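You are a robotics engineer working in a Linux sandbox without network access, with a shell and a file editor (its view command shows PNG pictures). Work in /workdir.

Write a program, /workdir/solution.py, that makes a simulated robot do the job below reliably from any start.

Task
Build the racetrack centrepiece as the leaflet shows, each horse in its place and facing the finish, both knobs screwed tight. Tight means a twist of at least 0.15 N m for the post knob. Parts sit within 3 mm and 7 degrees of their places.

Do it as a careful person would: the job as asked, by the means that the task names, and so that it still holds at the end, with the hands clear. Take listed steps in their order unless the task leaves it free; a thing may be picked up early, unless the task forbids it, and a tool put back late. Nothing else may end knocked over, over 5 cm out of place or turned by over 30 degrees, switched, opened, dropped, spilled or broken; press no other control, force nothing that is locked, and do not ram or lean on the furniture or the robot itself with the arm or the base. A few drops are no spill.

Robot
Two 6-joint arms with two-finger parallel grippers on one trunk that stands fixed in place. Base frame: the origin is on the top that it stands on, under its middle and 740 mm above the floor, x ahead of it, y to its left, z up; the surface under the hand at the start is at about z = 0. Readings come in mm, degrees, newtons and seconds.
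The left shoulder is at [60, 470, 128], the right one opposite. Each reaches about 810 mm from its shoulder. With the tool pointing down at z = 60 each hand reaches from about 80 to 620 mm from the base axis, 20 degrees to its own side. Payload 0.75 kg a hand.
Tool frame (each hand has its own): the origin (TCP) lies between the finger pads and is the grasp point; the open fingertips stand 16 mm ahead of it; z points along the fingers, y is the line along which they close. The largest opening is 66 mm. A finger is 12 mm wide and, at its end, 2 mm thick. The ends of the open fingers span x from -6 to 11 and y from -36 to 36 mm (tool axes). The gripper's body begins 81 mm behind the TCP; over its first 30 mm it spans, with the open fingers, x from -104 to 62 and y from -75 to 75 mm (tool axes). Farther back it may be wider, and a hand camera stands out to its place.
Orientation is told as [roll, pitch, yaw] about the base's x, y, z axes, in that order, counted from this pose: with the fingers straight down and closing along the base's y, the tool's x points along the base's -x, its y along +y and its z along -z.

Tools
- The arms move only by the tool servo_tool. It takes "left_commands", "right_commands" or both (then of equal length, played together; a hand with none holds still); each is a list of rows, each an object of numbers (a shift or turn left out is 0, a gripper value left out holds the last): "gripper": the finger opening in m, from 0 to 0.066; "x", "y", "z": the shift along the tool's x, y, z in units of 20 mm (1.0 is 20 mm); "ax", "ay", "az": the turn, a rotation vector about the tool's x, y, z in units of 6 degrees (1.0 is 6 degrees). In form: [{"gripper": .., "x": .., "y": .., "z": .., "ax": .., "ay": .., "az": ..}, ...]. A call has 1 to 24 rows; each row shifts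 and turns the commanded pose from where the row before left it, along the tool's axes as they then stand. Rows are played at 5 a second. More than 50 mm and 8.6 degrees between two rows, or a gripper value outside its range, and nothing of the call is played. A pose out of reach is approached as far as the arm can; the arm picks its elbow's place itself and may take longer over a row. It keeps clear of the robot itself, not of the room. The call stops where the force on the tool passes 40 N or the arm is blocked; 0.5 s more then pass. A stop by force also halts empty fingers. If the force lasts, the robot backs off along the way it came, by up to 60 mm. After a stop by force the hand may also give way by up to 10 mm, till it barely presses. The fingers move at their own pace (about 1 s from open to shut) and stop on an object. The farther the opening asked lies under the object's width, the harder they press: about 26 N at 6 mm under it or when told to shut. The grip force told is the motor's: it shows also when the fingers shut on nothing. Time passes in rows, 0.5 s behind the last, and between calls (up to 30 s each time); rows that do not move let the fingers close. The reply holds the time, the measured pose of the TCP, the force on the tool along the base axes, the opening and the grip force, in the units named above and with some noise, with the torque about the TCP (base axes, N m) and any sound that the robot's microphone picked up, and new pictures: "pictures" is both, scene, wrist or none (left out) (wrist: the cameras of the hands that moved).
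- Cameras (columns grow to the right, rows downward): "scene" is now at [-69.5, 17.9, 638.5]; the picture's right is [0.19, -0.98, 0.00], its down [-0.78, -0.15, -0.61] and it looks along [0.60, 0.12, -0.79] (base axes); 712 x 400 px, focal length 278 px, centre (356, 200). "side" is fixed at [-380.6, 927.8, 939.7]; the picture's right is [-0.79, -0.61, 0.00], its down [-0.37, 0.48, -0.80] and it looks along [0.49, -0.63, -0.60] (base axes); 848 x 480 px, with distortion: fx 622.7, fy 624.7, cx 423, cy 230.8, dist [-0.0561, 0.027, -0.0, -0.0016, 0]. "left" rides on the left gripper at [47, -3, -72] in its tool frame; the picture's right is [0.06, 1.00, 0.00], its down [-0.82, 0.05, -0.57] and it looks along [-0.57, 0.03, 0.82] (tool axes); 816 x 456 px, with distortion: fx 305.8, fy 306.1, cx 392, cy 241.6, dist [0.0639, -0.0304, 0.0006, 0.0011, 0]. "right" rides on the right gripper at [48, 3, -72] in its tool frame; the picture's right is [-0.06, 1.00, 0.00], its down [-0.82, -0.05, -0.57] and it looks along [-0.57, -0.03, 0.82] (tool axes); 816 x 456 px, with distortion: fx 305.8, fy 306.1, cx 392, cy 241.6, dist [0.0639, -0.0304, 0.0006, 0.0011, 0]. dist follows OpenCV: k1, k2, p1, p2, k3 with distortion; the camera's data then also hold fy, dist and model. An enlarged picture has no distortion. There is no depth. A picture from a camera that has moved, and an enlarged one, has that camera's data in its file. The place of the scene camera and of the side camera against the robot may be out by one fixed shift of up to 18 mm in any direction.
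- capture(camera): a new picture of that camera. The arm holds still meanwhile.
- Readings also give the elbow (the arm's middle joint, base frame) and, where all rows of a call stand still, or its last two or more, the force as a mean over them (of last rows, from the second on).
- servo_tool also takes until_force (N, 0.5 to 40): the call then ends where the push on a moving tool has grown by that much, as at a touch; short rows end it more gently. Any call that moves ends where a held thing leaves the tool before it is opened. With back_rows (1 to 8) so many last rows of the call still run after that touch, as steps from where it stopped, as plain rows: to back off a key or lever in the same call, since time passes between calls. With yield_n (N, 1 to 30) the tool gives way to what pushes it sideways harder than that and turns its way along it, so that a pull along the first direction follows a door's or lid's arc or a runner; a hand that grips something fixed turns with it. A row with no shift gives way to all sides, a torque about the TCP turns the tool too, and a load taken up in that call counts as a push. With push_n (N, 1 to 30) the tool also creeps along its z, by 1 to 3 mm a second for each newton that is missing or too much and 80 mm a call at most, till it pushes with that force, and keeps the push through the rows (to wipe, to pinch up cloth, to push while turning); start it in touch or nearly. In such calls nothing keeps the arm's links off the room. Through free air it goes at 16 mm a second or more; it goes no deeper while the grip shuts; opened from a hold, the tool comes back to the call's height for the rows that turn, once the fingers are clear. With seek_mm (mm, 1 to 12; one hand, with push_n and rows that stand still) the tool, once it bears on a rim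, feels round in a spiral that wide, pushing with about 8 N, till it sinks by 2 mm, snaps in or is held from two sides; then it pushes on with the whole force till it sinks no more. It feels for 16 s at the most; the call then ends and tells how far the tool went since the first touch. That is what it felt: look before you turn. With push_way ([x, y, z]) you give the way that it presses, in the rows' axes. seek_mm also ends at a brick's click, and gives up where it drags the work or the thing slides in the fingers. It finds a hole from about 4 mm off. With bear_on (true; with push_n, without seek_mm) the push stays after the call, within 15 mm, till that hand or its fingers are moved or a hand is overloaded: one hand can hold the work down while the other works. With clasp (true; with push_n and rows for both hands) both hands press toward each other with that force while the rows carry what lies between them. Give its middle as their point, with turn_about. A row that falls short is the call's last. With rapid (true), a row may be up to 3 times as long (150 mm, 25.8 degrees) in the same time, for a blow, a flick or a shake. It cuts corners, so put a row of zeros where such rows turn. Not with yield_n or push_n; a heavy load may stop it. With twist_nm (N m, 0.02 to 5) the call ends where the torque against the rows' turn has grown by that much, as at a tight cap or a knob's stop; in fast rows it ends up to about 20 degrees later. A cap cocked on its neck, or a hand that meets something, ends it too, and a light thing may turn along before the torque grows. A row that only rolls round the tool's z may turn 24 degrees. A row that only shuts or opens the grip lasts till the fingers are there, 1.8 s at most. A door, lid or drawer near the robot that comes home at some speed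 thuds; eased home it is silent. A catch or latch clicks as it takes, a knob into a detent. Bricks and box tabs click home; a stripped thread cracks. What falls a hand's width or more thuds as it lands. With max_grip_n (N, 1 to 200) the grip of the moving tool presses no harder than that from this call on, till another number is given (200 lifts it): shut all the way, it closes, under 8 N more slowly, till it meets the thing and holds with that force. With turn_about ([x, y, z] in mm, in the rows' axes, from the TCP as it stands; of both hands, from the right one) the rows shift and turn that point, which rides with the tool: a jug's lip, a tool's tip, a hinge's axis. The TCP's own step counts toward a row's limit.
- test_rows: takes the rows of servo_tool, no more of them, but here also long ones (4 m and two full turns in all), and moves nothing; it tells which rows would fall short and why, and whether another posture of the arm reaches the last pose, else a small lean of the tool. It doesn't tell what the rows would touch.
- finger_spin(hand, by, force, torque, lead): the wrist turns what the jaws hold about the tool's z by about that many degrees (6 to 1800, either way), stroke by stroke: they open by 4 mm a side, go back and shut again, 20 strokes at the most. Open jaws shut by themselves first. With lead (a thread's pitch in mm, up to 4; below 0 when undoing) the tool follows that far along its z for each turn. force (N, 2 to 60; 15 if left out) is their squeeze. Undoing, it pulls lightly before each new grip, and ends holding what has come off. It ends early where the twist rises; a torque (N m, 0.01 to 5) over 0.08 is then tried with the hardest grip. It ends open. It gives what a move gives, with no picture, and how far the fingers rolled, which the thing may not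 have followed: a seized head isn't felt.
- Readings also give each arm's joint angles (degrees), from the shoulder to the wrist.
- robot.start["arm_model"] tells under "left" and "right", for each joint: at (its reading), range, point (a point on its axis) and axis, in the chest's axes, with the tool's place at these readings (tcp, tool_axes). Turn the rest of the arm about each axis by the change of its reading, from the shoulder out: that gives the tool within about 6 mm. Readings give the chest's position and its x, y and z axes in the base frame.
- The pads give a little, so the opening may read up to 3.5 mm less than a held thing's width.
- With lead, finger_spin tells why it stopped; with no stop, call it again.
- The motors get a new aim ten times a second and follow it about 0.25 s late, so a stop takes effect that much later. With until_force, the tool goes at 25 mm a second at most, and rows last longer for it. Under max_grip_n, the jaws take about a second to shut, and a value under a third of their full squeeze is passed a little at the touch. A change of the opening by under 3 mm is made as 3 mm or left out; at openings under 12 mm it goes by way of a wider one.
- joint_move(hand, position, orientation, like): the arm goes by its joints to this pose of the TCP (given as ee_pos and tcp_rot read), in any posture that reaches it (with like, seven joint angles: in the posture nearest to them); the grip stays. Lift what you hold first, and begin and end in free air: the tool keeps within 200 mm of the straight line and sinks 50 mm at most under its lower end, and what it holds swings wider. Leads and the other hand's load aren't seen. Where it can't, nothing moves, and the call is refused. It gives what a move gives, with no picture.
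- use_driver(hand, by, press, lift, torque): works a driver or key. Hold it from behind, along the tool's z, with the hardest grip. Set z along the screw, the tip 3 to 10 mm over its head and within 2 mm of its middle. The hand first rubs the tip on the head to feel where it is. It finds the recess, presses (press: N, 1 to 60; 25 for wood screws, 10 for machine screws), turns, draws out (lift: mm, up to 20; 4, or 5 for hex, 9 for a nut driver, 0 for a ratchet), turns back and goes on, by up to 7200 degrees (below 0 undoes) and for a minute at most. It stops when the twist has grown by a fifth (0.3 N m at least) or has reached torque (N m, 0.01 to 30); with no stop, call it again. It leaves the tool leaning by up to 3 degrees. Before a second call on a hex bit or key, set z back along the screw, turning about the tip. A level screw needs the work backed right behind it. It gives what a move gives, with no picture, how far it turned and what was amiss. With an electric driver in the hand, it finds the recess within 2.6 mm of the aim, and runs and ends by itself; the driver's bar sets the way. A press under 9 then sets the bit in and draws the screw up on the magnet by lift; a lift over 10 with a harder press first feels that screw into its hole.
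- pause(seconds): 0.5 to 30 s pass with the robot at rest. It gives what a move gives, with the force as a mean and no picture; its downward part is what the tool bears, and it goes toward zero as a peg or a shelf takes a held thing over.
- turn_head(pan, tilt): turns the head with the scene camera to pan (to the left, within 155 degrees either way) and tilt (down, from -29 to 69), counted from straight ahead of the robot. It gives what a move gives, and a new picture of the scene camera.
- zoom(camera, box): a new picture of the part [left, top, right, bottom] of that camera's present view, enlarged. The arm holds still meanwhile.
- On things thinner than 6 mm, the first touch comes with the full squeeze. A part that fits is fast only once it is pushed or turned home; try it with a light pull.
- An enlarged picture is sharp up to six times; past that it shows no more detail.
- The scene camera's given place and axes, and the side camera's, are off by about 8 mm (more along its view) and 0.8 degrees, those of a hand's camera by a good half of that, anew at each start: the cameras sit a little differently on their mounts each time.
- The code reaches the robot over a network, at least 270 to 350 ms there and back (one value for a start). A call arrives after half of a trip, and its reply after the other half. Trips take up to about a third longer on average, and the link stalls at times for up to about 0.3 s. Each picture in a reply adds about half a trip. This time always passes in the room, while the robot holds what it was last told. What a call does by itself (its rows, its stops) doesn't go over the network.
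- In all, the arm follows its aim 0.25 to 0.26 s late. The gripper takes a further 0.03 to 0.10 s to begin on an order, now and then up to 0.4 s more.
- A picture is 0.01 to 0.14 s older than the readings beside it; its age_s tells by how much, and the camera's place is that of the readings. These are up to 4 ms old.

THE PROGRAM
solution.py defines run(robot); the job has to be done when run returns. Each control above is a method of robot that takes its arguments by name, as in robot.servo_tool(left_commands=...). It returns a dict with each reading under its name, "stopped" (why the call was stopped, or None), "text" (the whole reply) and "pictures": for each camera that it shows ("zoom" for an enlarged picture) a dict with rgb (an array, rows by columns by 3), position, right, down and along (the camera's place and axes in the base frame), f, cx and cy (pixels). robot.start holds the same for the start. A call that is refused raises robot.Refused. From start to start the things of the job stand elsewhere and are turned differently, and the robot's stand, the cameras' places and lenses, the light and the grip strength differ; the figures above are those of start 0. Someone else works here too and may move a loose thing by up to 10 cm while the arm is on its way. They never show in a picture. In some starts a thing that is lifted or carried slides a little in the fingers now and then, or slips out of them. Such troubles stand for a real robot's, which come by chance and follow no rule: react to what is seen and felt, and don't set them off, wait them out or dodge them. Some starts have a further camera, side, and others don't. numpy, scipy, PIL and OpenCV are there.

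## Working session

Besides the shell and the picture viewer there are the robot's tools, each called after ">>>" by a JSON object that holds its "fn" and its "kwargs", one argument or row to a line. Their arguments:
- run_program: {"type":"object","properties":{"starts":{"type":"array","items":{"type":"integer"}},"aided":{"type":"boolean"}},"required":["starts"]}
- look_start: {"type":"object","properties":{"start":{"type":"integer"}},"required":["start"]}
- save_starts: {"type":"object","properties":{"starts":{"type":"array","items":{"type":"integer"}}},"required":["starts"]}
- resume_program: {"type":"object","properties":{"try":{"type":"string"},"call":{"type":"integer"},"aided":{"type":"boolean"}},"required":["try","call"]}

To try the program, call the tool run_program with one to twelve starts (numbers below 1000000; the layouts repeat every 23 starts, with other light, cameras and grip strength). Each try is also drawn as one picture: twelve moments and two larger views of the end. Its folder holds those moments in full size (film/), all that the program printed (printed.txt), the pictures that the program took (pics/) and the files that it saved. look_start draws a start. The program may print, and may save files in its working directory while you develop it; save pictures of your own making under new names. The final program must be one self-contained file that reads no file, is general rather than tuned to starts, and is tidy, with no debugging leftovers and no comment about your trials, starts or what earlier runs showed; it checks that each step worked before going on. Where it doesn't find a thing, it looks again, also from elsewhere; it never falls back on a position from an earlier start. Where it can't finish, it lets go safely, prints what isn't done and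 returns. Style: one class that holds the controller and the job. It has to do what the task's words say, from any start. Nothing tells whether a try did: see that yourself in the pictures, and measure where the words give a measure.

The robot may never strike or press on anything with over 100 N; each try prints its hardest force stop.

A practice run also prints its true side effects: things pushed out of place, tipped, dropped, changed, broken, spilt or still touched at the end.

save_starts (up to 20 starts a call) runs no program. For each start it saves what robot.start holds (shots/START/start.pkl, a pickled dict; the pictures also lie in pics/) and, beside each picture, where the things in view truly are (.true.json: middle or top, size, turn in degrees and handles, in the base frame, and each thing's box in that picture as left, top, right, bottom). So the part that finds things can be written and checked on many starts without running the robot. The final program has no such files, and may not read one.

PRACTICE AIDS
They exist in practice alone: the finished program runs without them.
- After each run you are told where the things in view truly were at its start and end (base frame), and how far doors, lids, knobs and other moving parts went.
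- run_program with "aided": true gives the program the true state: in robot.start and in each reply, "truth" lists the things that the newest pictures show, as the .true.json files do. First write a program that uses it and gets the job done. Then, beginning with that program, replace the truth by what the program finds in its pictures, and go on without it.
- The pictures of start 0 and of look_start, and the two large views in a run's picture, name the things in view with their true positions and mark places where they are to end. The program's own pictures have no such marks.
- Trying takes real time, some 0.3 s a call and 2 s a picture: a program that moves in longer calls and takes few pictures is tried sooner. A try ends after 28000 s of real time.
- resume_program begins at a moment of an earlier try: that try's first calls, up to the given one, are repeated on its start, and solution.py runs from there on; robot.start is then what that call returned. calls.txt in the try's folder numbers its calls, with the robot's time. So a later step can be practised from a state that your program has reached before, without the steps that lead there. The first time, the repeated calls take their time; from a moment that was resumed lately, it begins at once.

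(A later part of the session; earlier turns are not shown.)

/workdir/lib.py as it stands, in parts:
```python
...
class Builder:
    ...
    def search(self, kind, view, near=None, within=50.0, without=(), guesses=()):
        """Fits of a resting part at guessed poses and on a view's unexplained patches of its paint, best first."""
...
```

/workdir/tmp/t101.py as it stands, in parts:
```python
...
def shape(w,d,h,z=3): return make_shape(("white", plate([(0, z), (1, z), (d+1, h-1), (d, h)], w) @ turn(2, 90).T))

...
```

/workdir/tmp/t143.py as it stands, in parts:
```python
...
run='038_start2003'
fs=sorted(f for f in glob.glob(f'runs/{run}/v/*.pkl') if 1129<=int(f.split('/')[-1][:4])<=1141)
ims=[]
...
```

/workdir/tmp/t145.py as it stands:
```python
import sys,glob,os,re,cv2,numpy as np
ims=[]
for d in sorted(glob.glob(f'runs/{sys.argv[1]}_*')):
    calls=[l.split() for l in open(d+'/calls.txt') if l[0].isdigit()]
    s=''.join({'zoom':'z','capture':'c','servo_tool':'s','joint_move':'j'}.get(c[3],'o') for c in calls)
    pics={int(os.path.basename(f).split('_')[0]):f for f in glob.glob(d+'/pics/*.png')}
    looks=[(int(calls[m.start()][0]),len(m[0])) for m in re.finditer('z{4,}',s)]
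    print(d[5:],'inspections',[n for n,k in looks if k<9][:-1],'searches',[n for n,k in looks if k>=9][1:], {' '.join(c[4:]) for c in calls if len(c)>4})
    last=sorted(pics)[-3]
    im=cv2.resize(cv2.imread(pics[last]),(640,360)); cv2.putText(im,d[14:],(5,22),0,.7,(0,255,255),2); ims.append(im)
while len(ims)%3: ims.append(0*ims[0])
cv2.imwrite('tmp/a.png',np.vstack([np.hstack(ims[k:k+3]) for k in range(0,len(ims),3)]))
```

View /workdir/tmp/a.png

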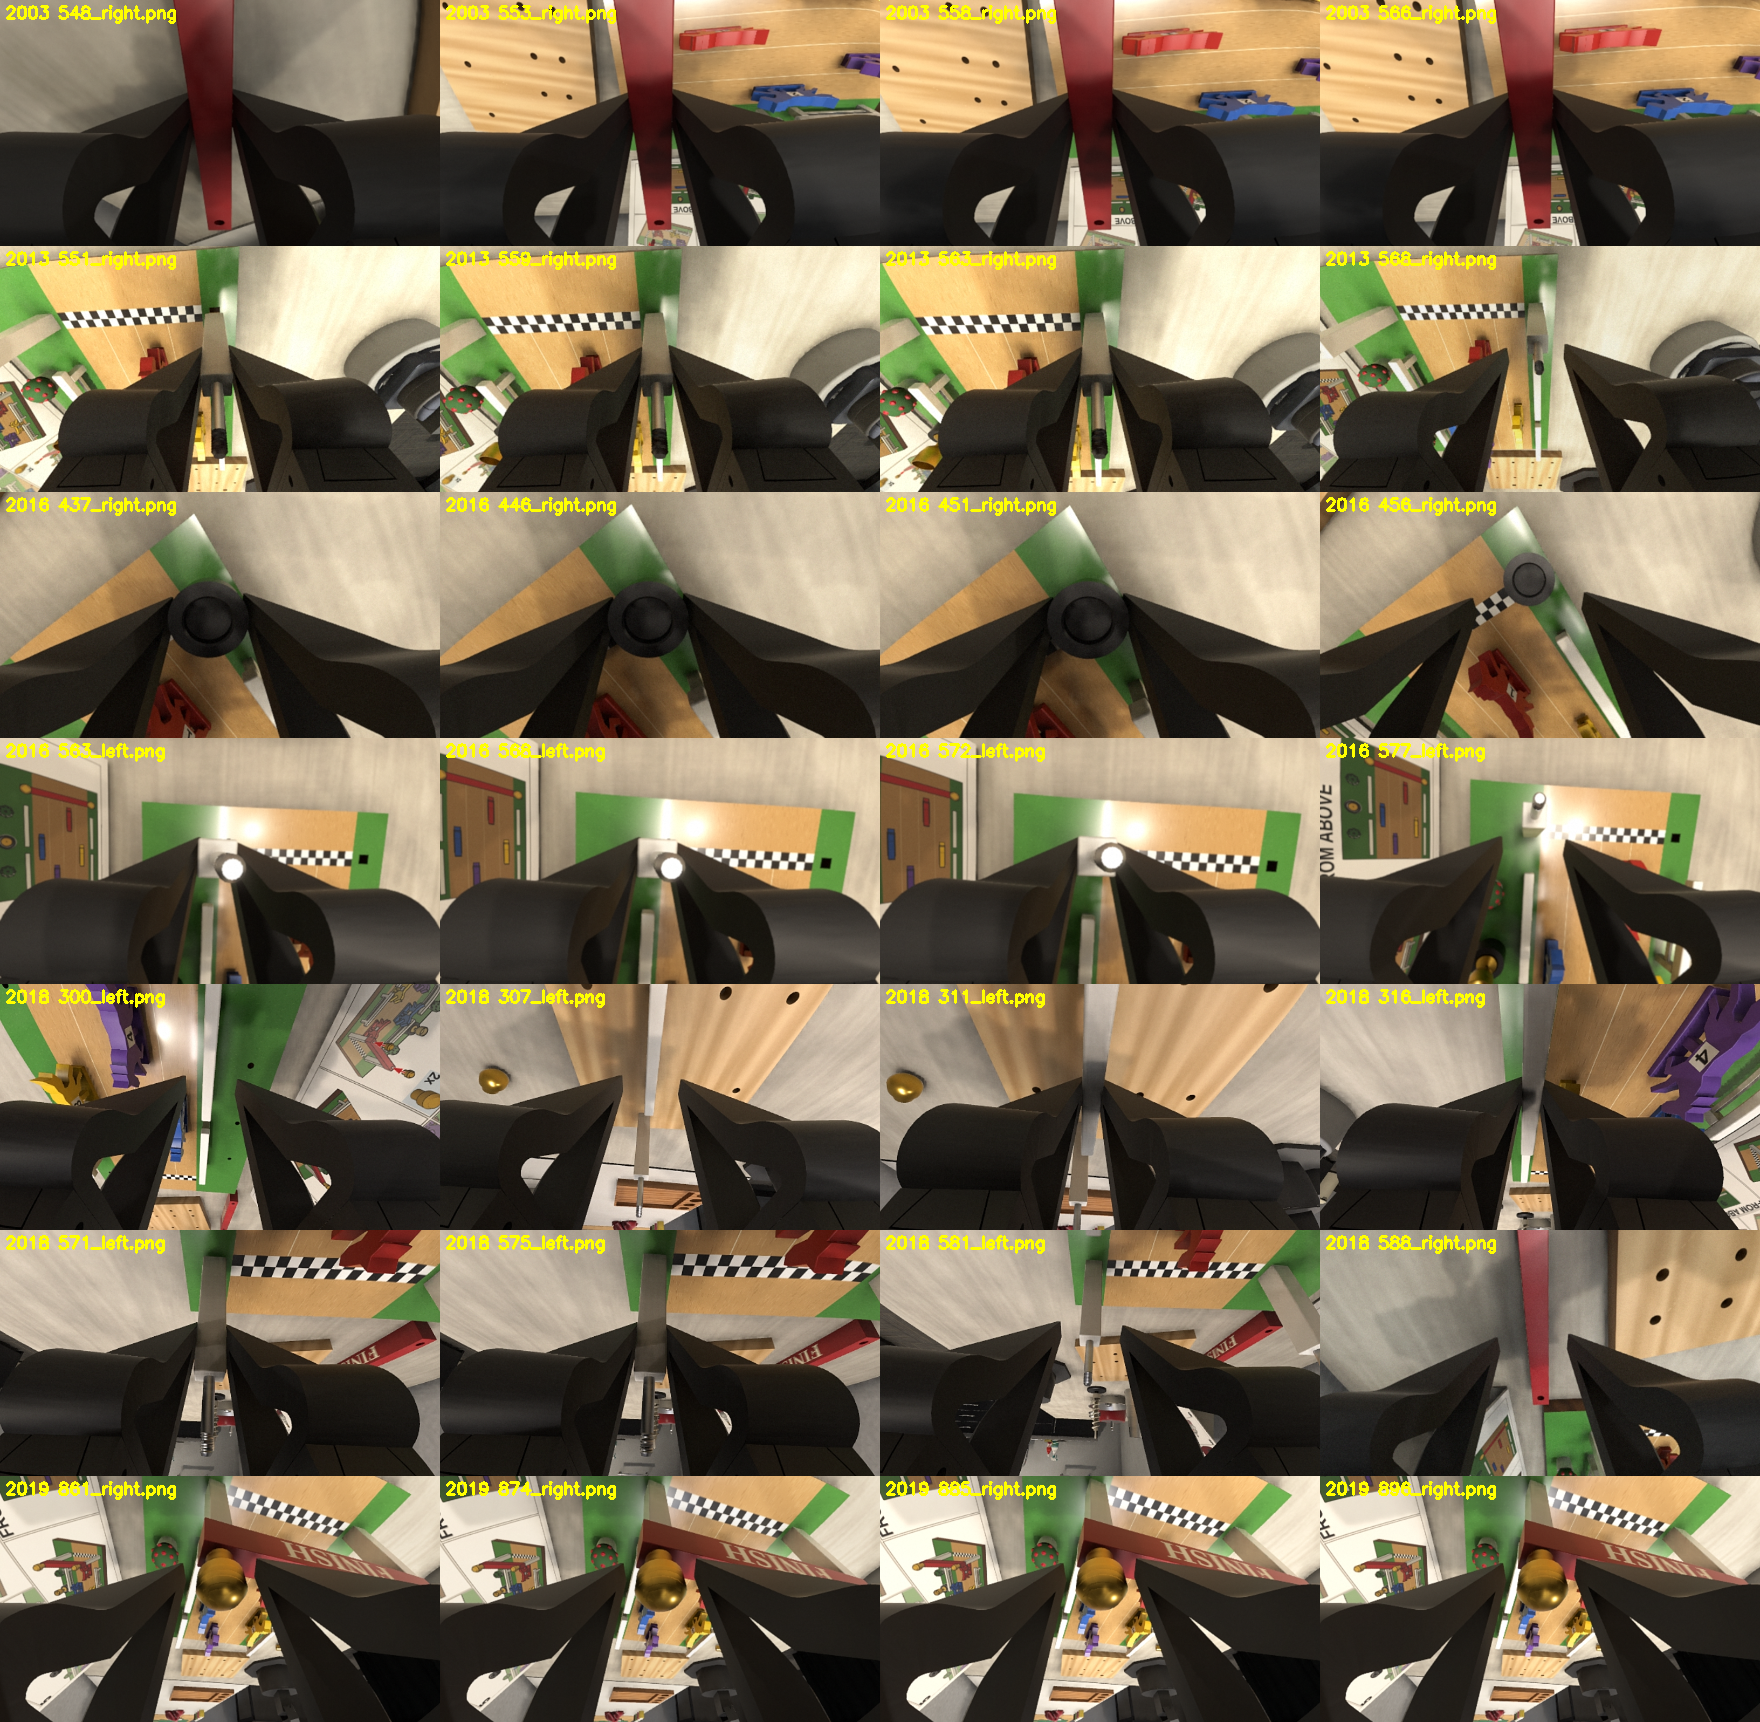

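```bash
cd /workdir && cat > tmp/t146.py <<'E'
import sys,glob,os,re,cv2,numpy as np
rows=[]
for a in sys.argv[2:]:
    s,n=a.split(':'); d=f'runs/{sys.argv[1]}_start{s}'; n=int(n)
    fs=sorted(glob.glob(d+'/pics/*.png'),key=lambda f:int(os.path.basename(f).split('_')[0]))
    fs=[f for f in fs if not os.path.basename(f).startswith('000')]
    calls=[int(l.split()[0]) for l in open(d+'/calls.txt') if l[0].isdigit() and l.split()[3] in('zoom','capture','turn_head')]
    print(s,len(fs),len(calls))
    pics=dict(zip(calls[::-1],fs[::-1]))
    ks=[k for k in sorted(pics) if k<=n and re.search('left|right',os.path.basename(pics[k]))][-3:]+[n+1]+[k for k in sorted(pics) if k>n and re.search('left|right',os.path.basename(pics[k]))][:1]
    row=[]
    for k in ks:
        im=cv2.resize(cv2.imread(pics[k]),(396,222)); cv2.putText(im,s+' %d '%k+os.path.basename(pics[k]),(5,18),0,.55,(0,255,255),2); row.append(im)
    rows.append(np.hstack(row))
cv2.imwrite('tmp/a.png',np.vstack(rows))
E
rm -f tmp/a.png; python3 tmp/t146.py 039 2003:571 2013:571 2016:459 2016:577 2018:315 2018:588 2019:896
```

```text
2003 392 376
2013 417 401
2016 438 422
2016 438 422
2018 385 369
2018 385 369
2019 390 374
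```

View /workdir/tmp/a.png

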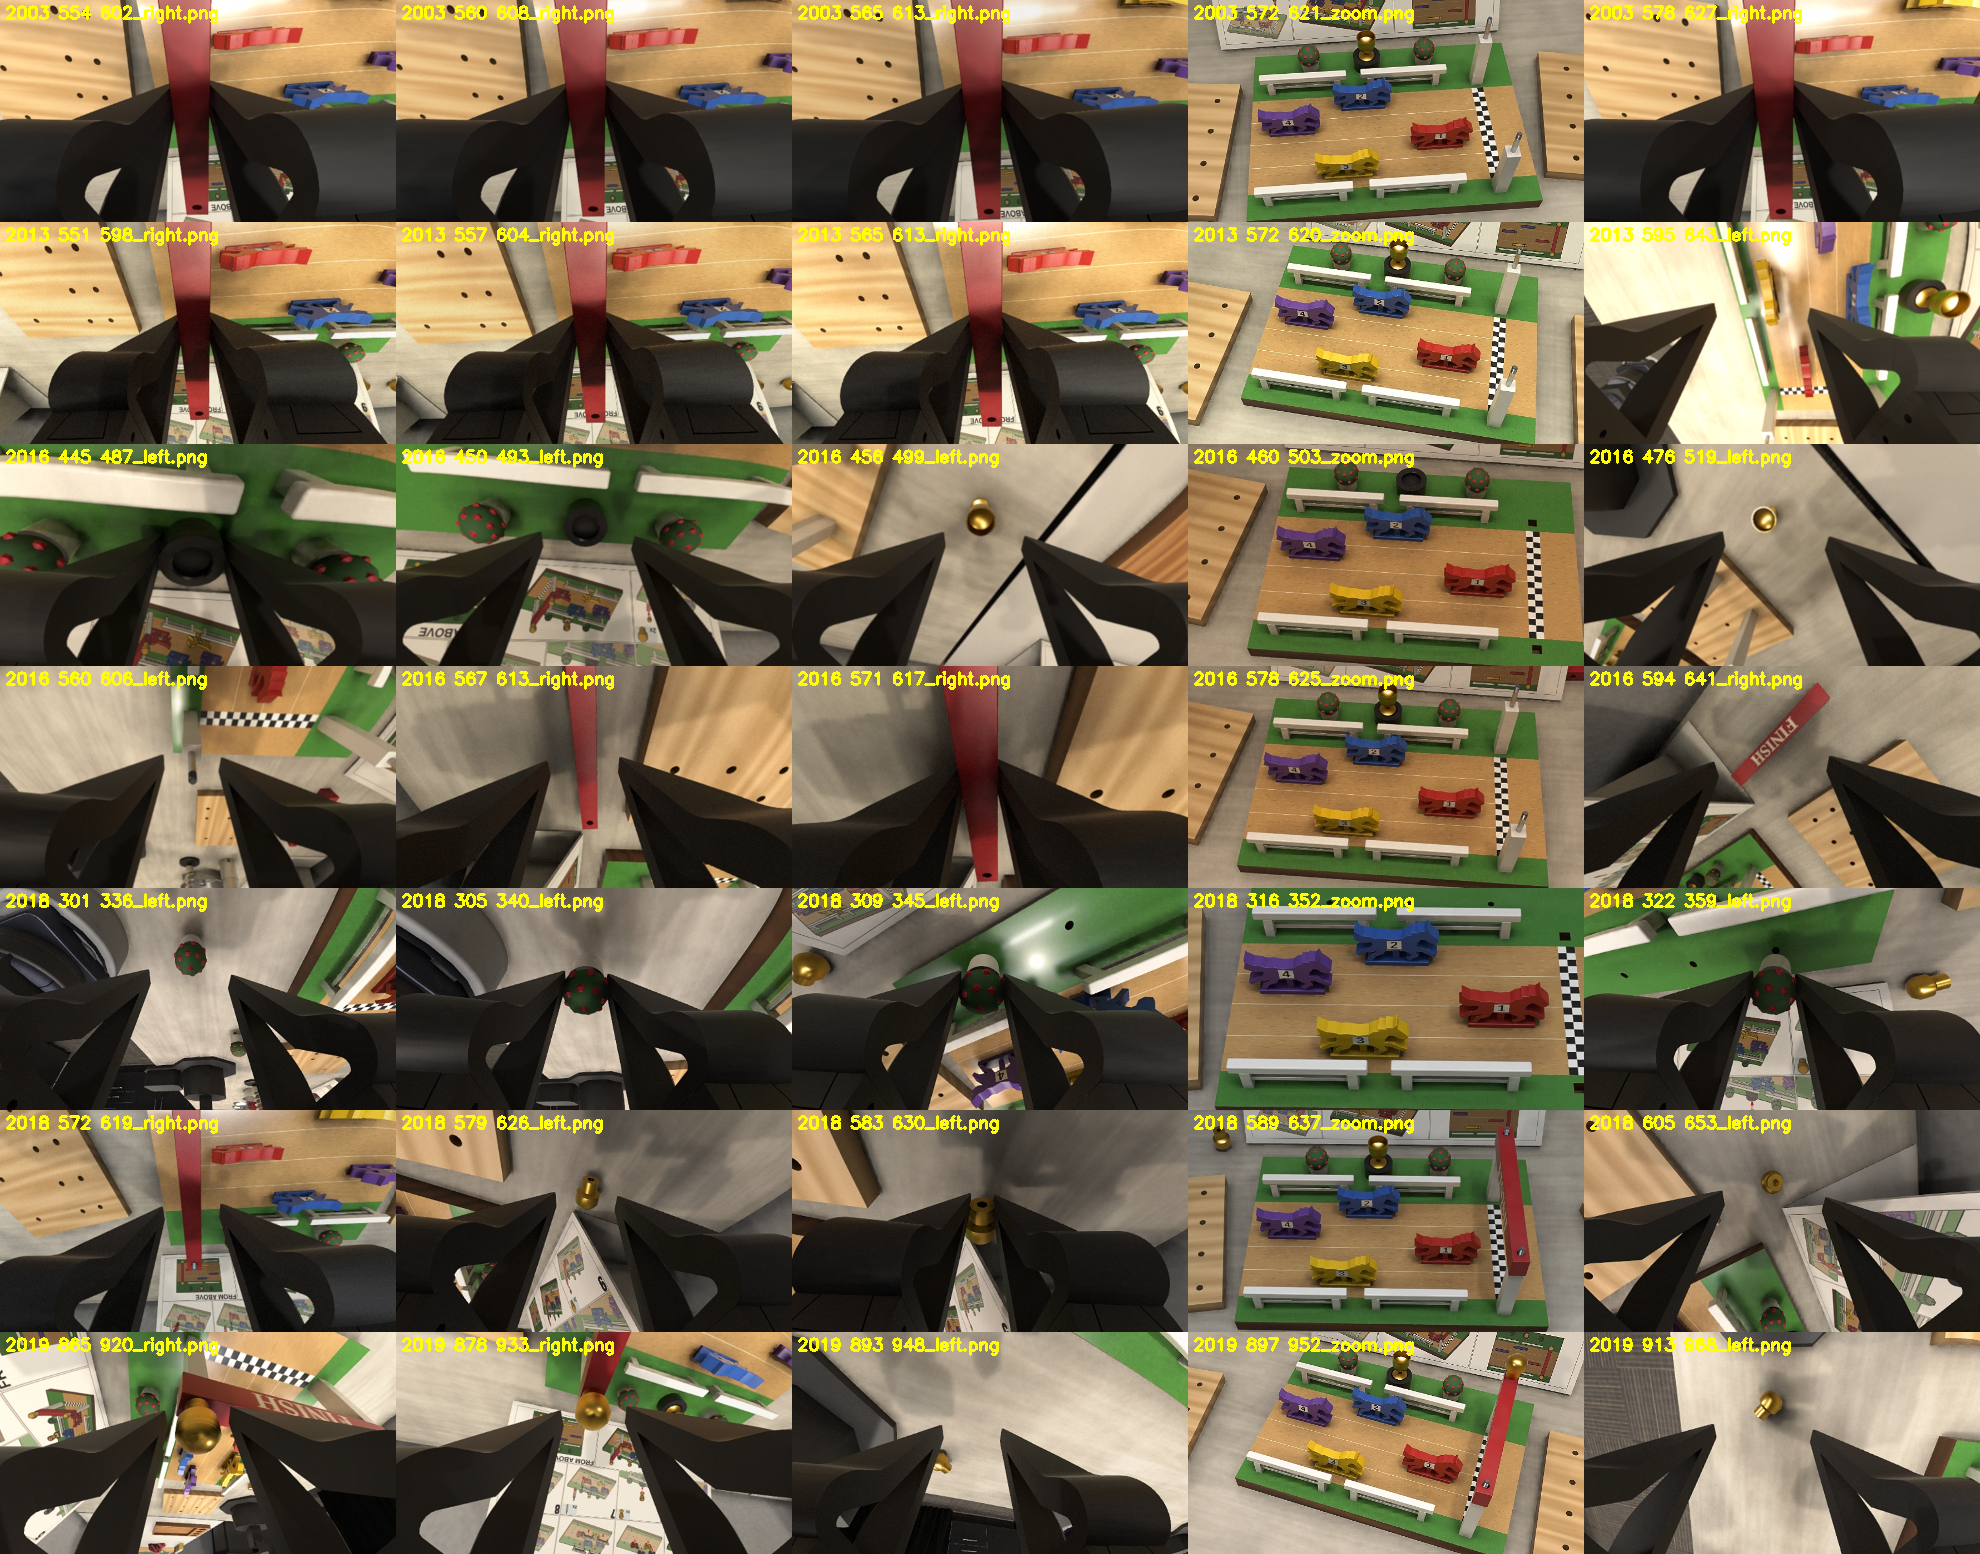

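```bash
cd /workdir; cat > tmp/t147.py <<'E'
import sys,glob,os,re,cv2,numpy as np
d=f'runs/{sys.argv[1]}'; lo,hi=map(int,sys.argv[2:4]); pat=sys.argv[4] if len(sys.argv)>4 else '.'
fs=sorted(glob.glob(d+'/pics/*.png'),key=lambda f:int(os.path.basename(f).split('_')[0]))
C=[l.split() for l in open(d+'/calls.txt') if l[0].isdigit()]
calls=[int(c[0]) for c in C if c[3] in('zoom','capture','turn_head')]
pics=dict(zip(calls[::-1],fs[::-1])); ims=[]
skip={k+j for k in pics if 'scene' in os.path.basename(pics[k]) for j in range(1,10)}
for k in sorted(pics):
    if lo<=k<=hi and k not in skip and re.search(pat,os.path.basename(pics[k])):
        im=cv2.resize(cv2.imread(pics[k]),(396,222)); cv2.putText(im,'%d '%k+os.path.basename(pics[k]),(5,18),0,.55,(255,0,255),2); ims.append(im)
while len(ims)%5: ims.append(0*ims[0])
cv2.imwrite('tmp/a.png',np.vstack([np.hstack(ims[k:k+5]) for k in range(0,len(ims),5)]))
E
rm -f tmp/a.png; python3 tmp/t147.py 039_start2013 557 650
```

```text
(no output)
```

View /workdir/tmp/a.png

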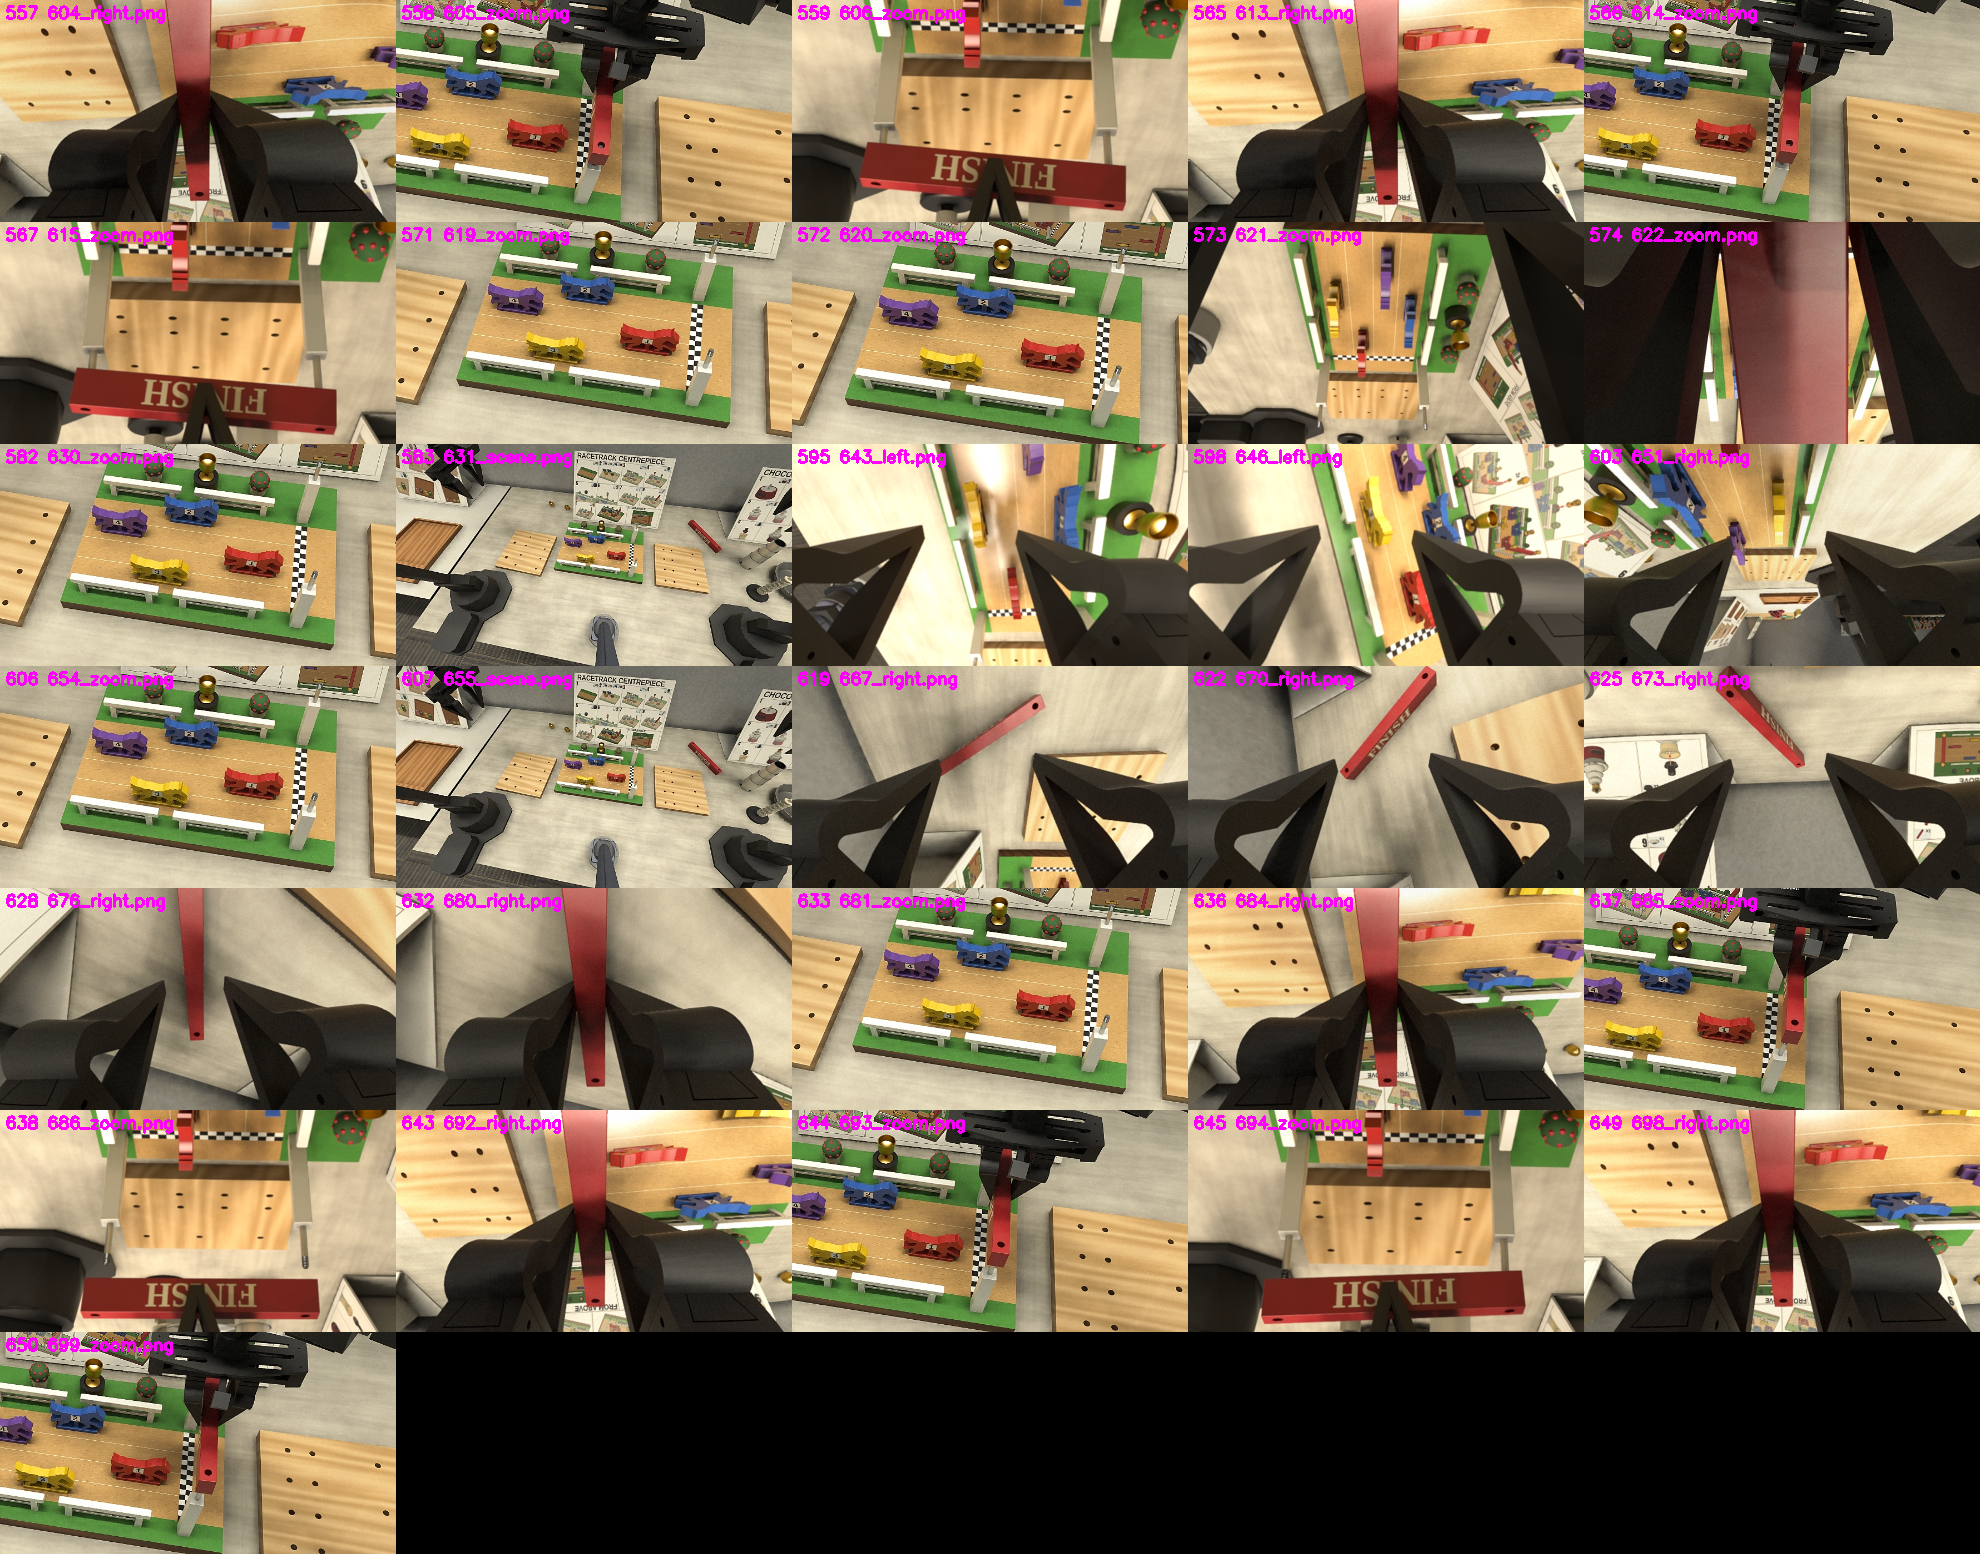

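```bash
cd /workdir && cat > tmp/t148.py <<'E'
import sys,glob,os,re,cv2,json,numpy as np
rows=[]
for a in sys.argv[1:]:
    run,lo,hi=a.split(':'); d=f'runs/{run}'; lo,hi=int(lo),int(hi)
    fs=sorted(glob.glob(d+'/pics/*.png'),key=lambda f:int(os.path.basename(f).split('_')[0]))
    C=[l.split() for l in open(d+'/calls.txt') if l[0].isdigit()]
    calls=[int(c[0]) for c in C if c[3] in('zoom','capture','turn_head')]
    pics=dict(zip(calls[::-1],fs[::-1]))
    for k in sorted(pics):
        if lo<=k<=hi and k-1 in pics and k-2 in pics and 'zoom' not in pics[k-2]:
            im=cv2.imread(pics[k]); H,W=im.shape[:2]; im=cv2.resize(im[::-1,::-1][:int(H*.62),int(W*.1):int(W*.9)],(660,286)); cv2.putText(im,run[9:]+' %d'%k,(5,18),0,.55,(255,0,255),2); rows.append(im)
while len(rows)%3: rows.append(0*rows[0])
cv2.imwrite('tmp/a.png',np.vstack([np.hstack(rows[k:k+3]) for k in range(0,len(rows),3)]))
E
rm -f tmp/a.png; python3 tmp/t148.py 039_start2013:530:568 039_start2003:510:600
```

```text
(no output)
```

View /workdir/tmp/a.png

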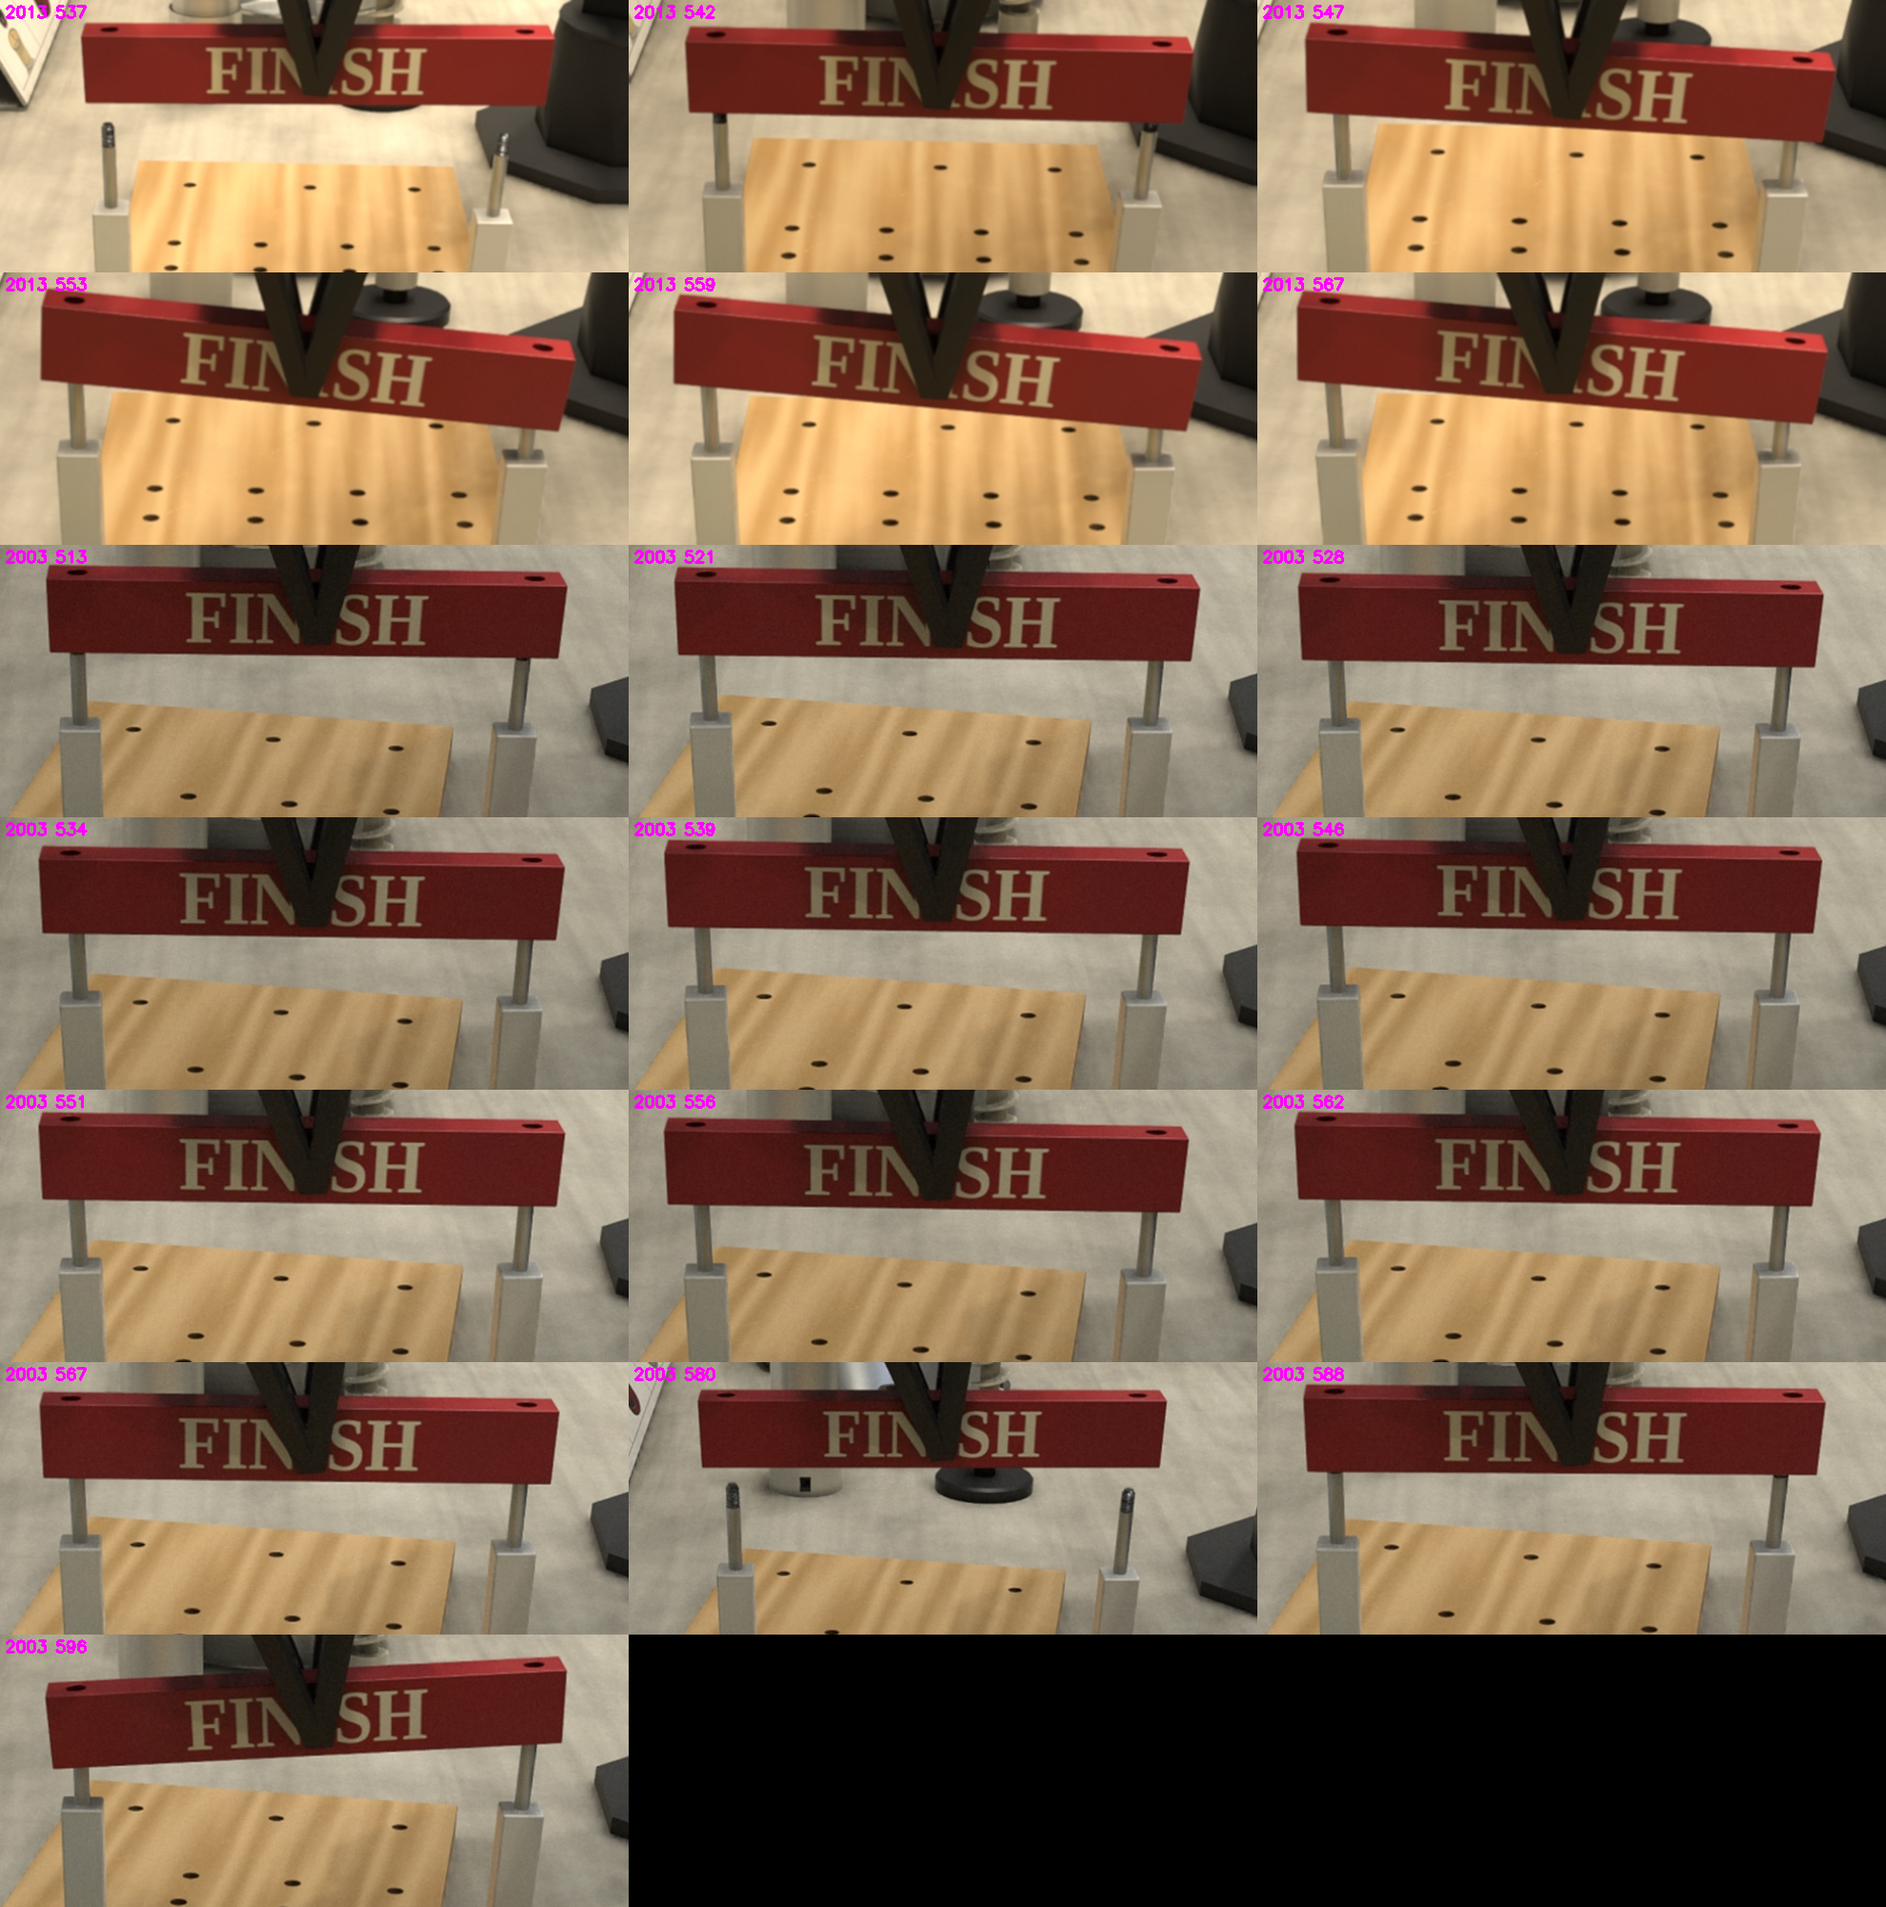

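```bash
cd /workdir && md5sum solution.py runs/039_start2016/solution.py && wc -l solution.py && python3 -m py_compile solution.py && echo ok && grep -n -E "open\(|pickle|truth|imwrite|\.save\(|np\.load|imread|start[0-9]|run [0-9]|TODO|debug" solution.py | head -20
```

```text
2837cc68aa9c60174aac20f2c704f260  solution.py
2837cc68aa9c60174aac20f2c704f260  runs/039_start2016/solution.py
2455 solution.py
ok
```

```bash
cd /workdir && ls -d runs/039_* && ls runs/039_start2016 && for d in runs/039_*; do echo "== $d"; cat $d/printed.txt | head -20; done
```

```text
runs/039_start2003
runs/039_start2013
runs/039_start2014
runs/039_start2015
runs/039_start2016
runs/039_start2017
runs/039_start2018
runs/039_start2019
runs/039_start2020
runs/039_start2021
runs/039_start2022
runs/039_start2023
calls.txt
film
film.png
pics
printed.txt
solution.py
== runs/039_start2003
== runs/039_start2013
== runs/039_start2014
== runs/039_start2015
== runs/039_start2016
== runs/039_start2017
== runs/039_start2018
== runs/039_start2019
== runs/039_start2020
== runs/039_start2021
== runs/039_start2022
== runs/039_start2023
```

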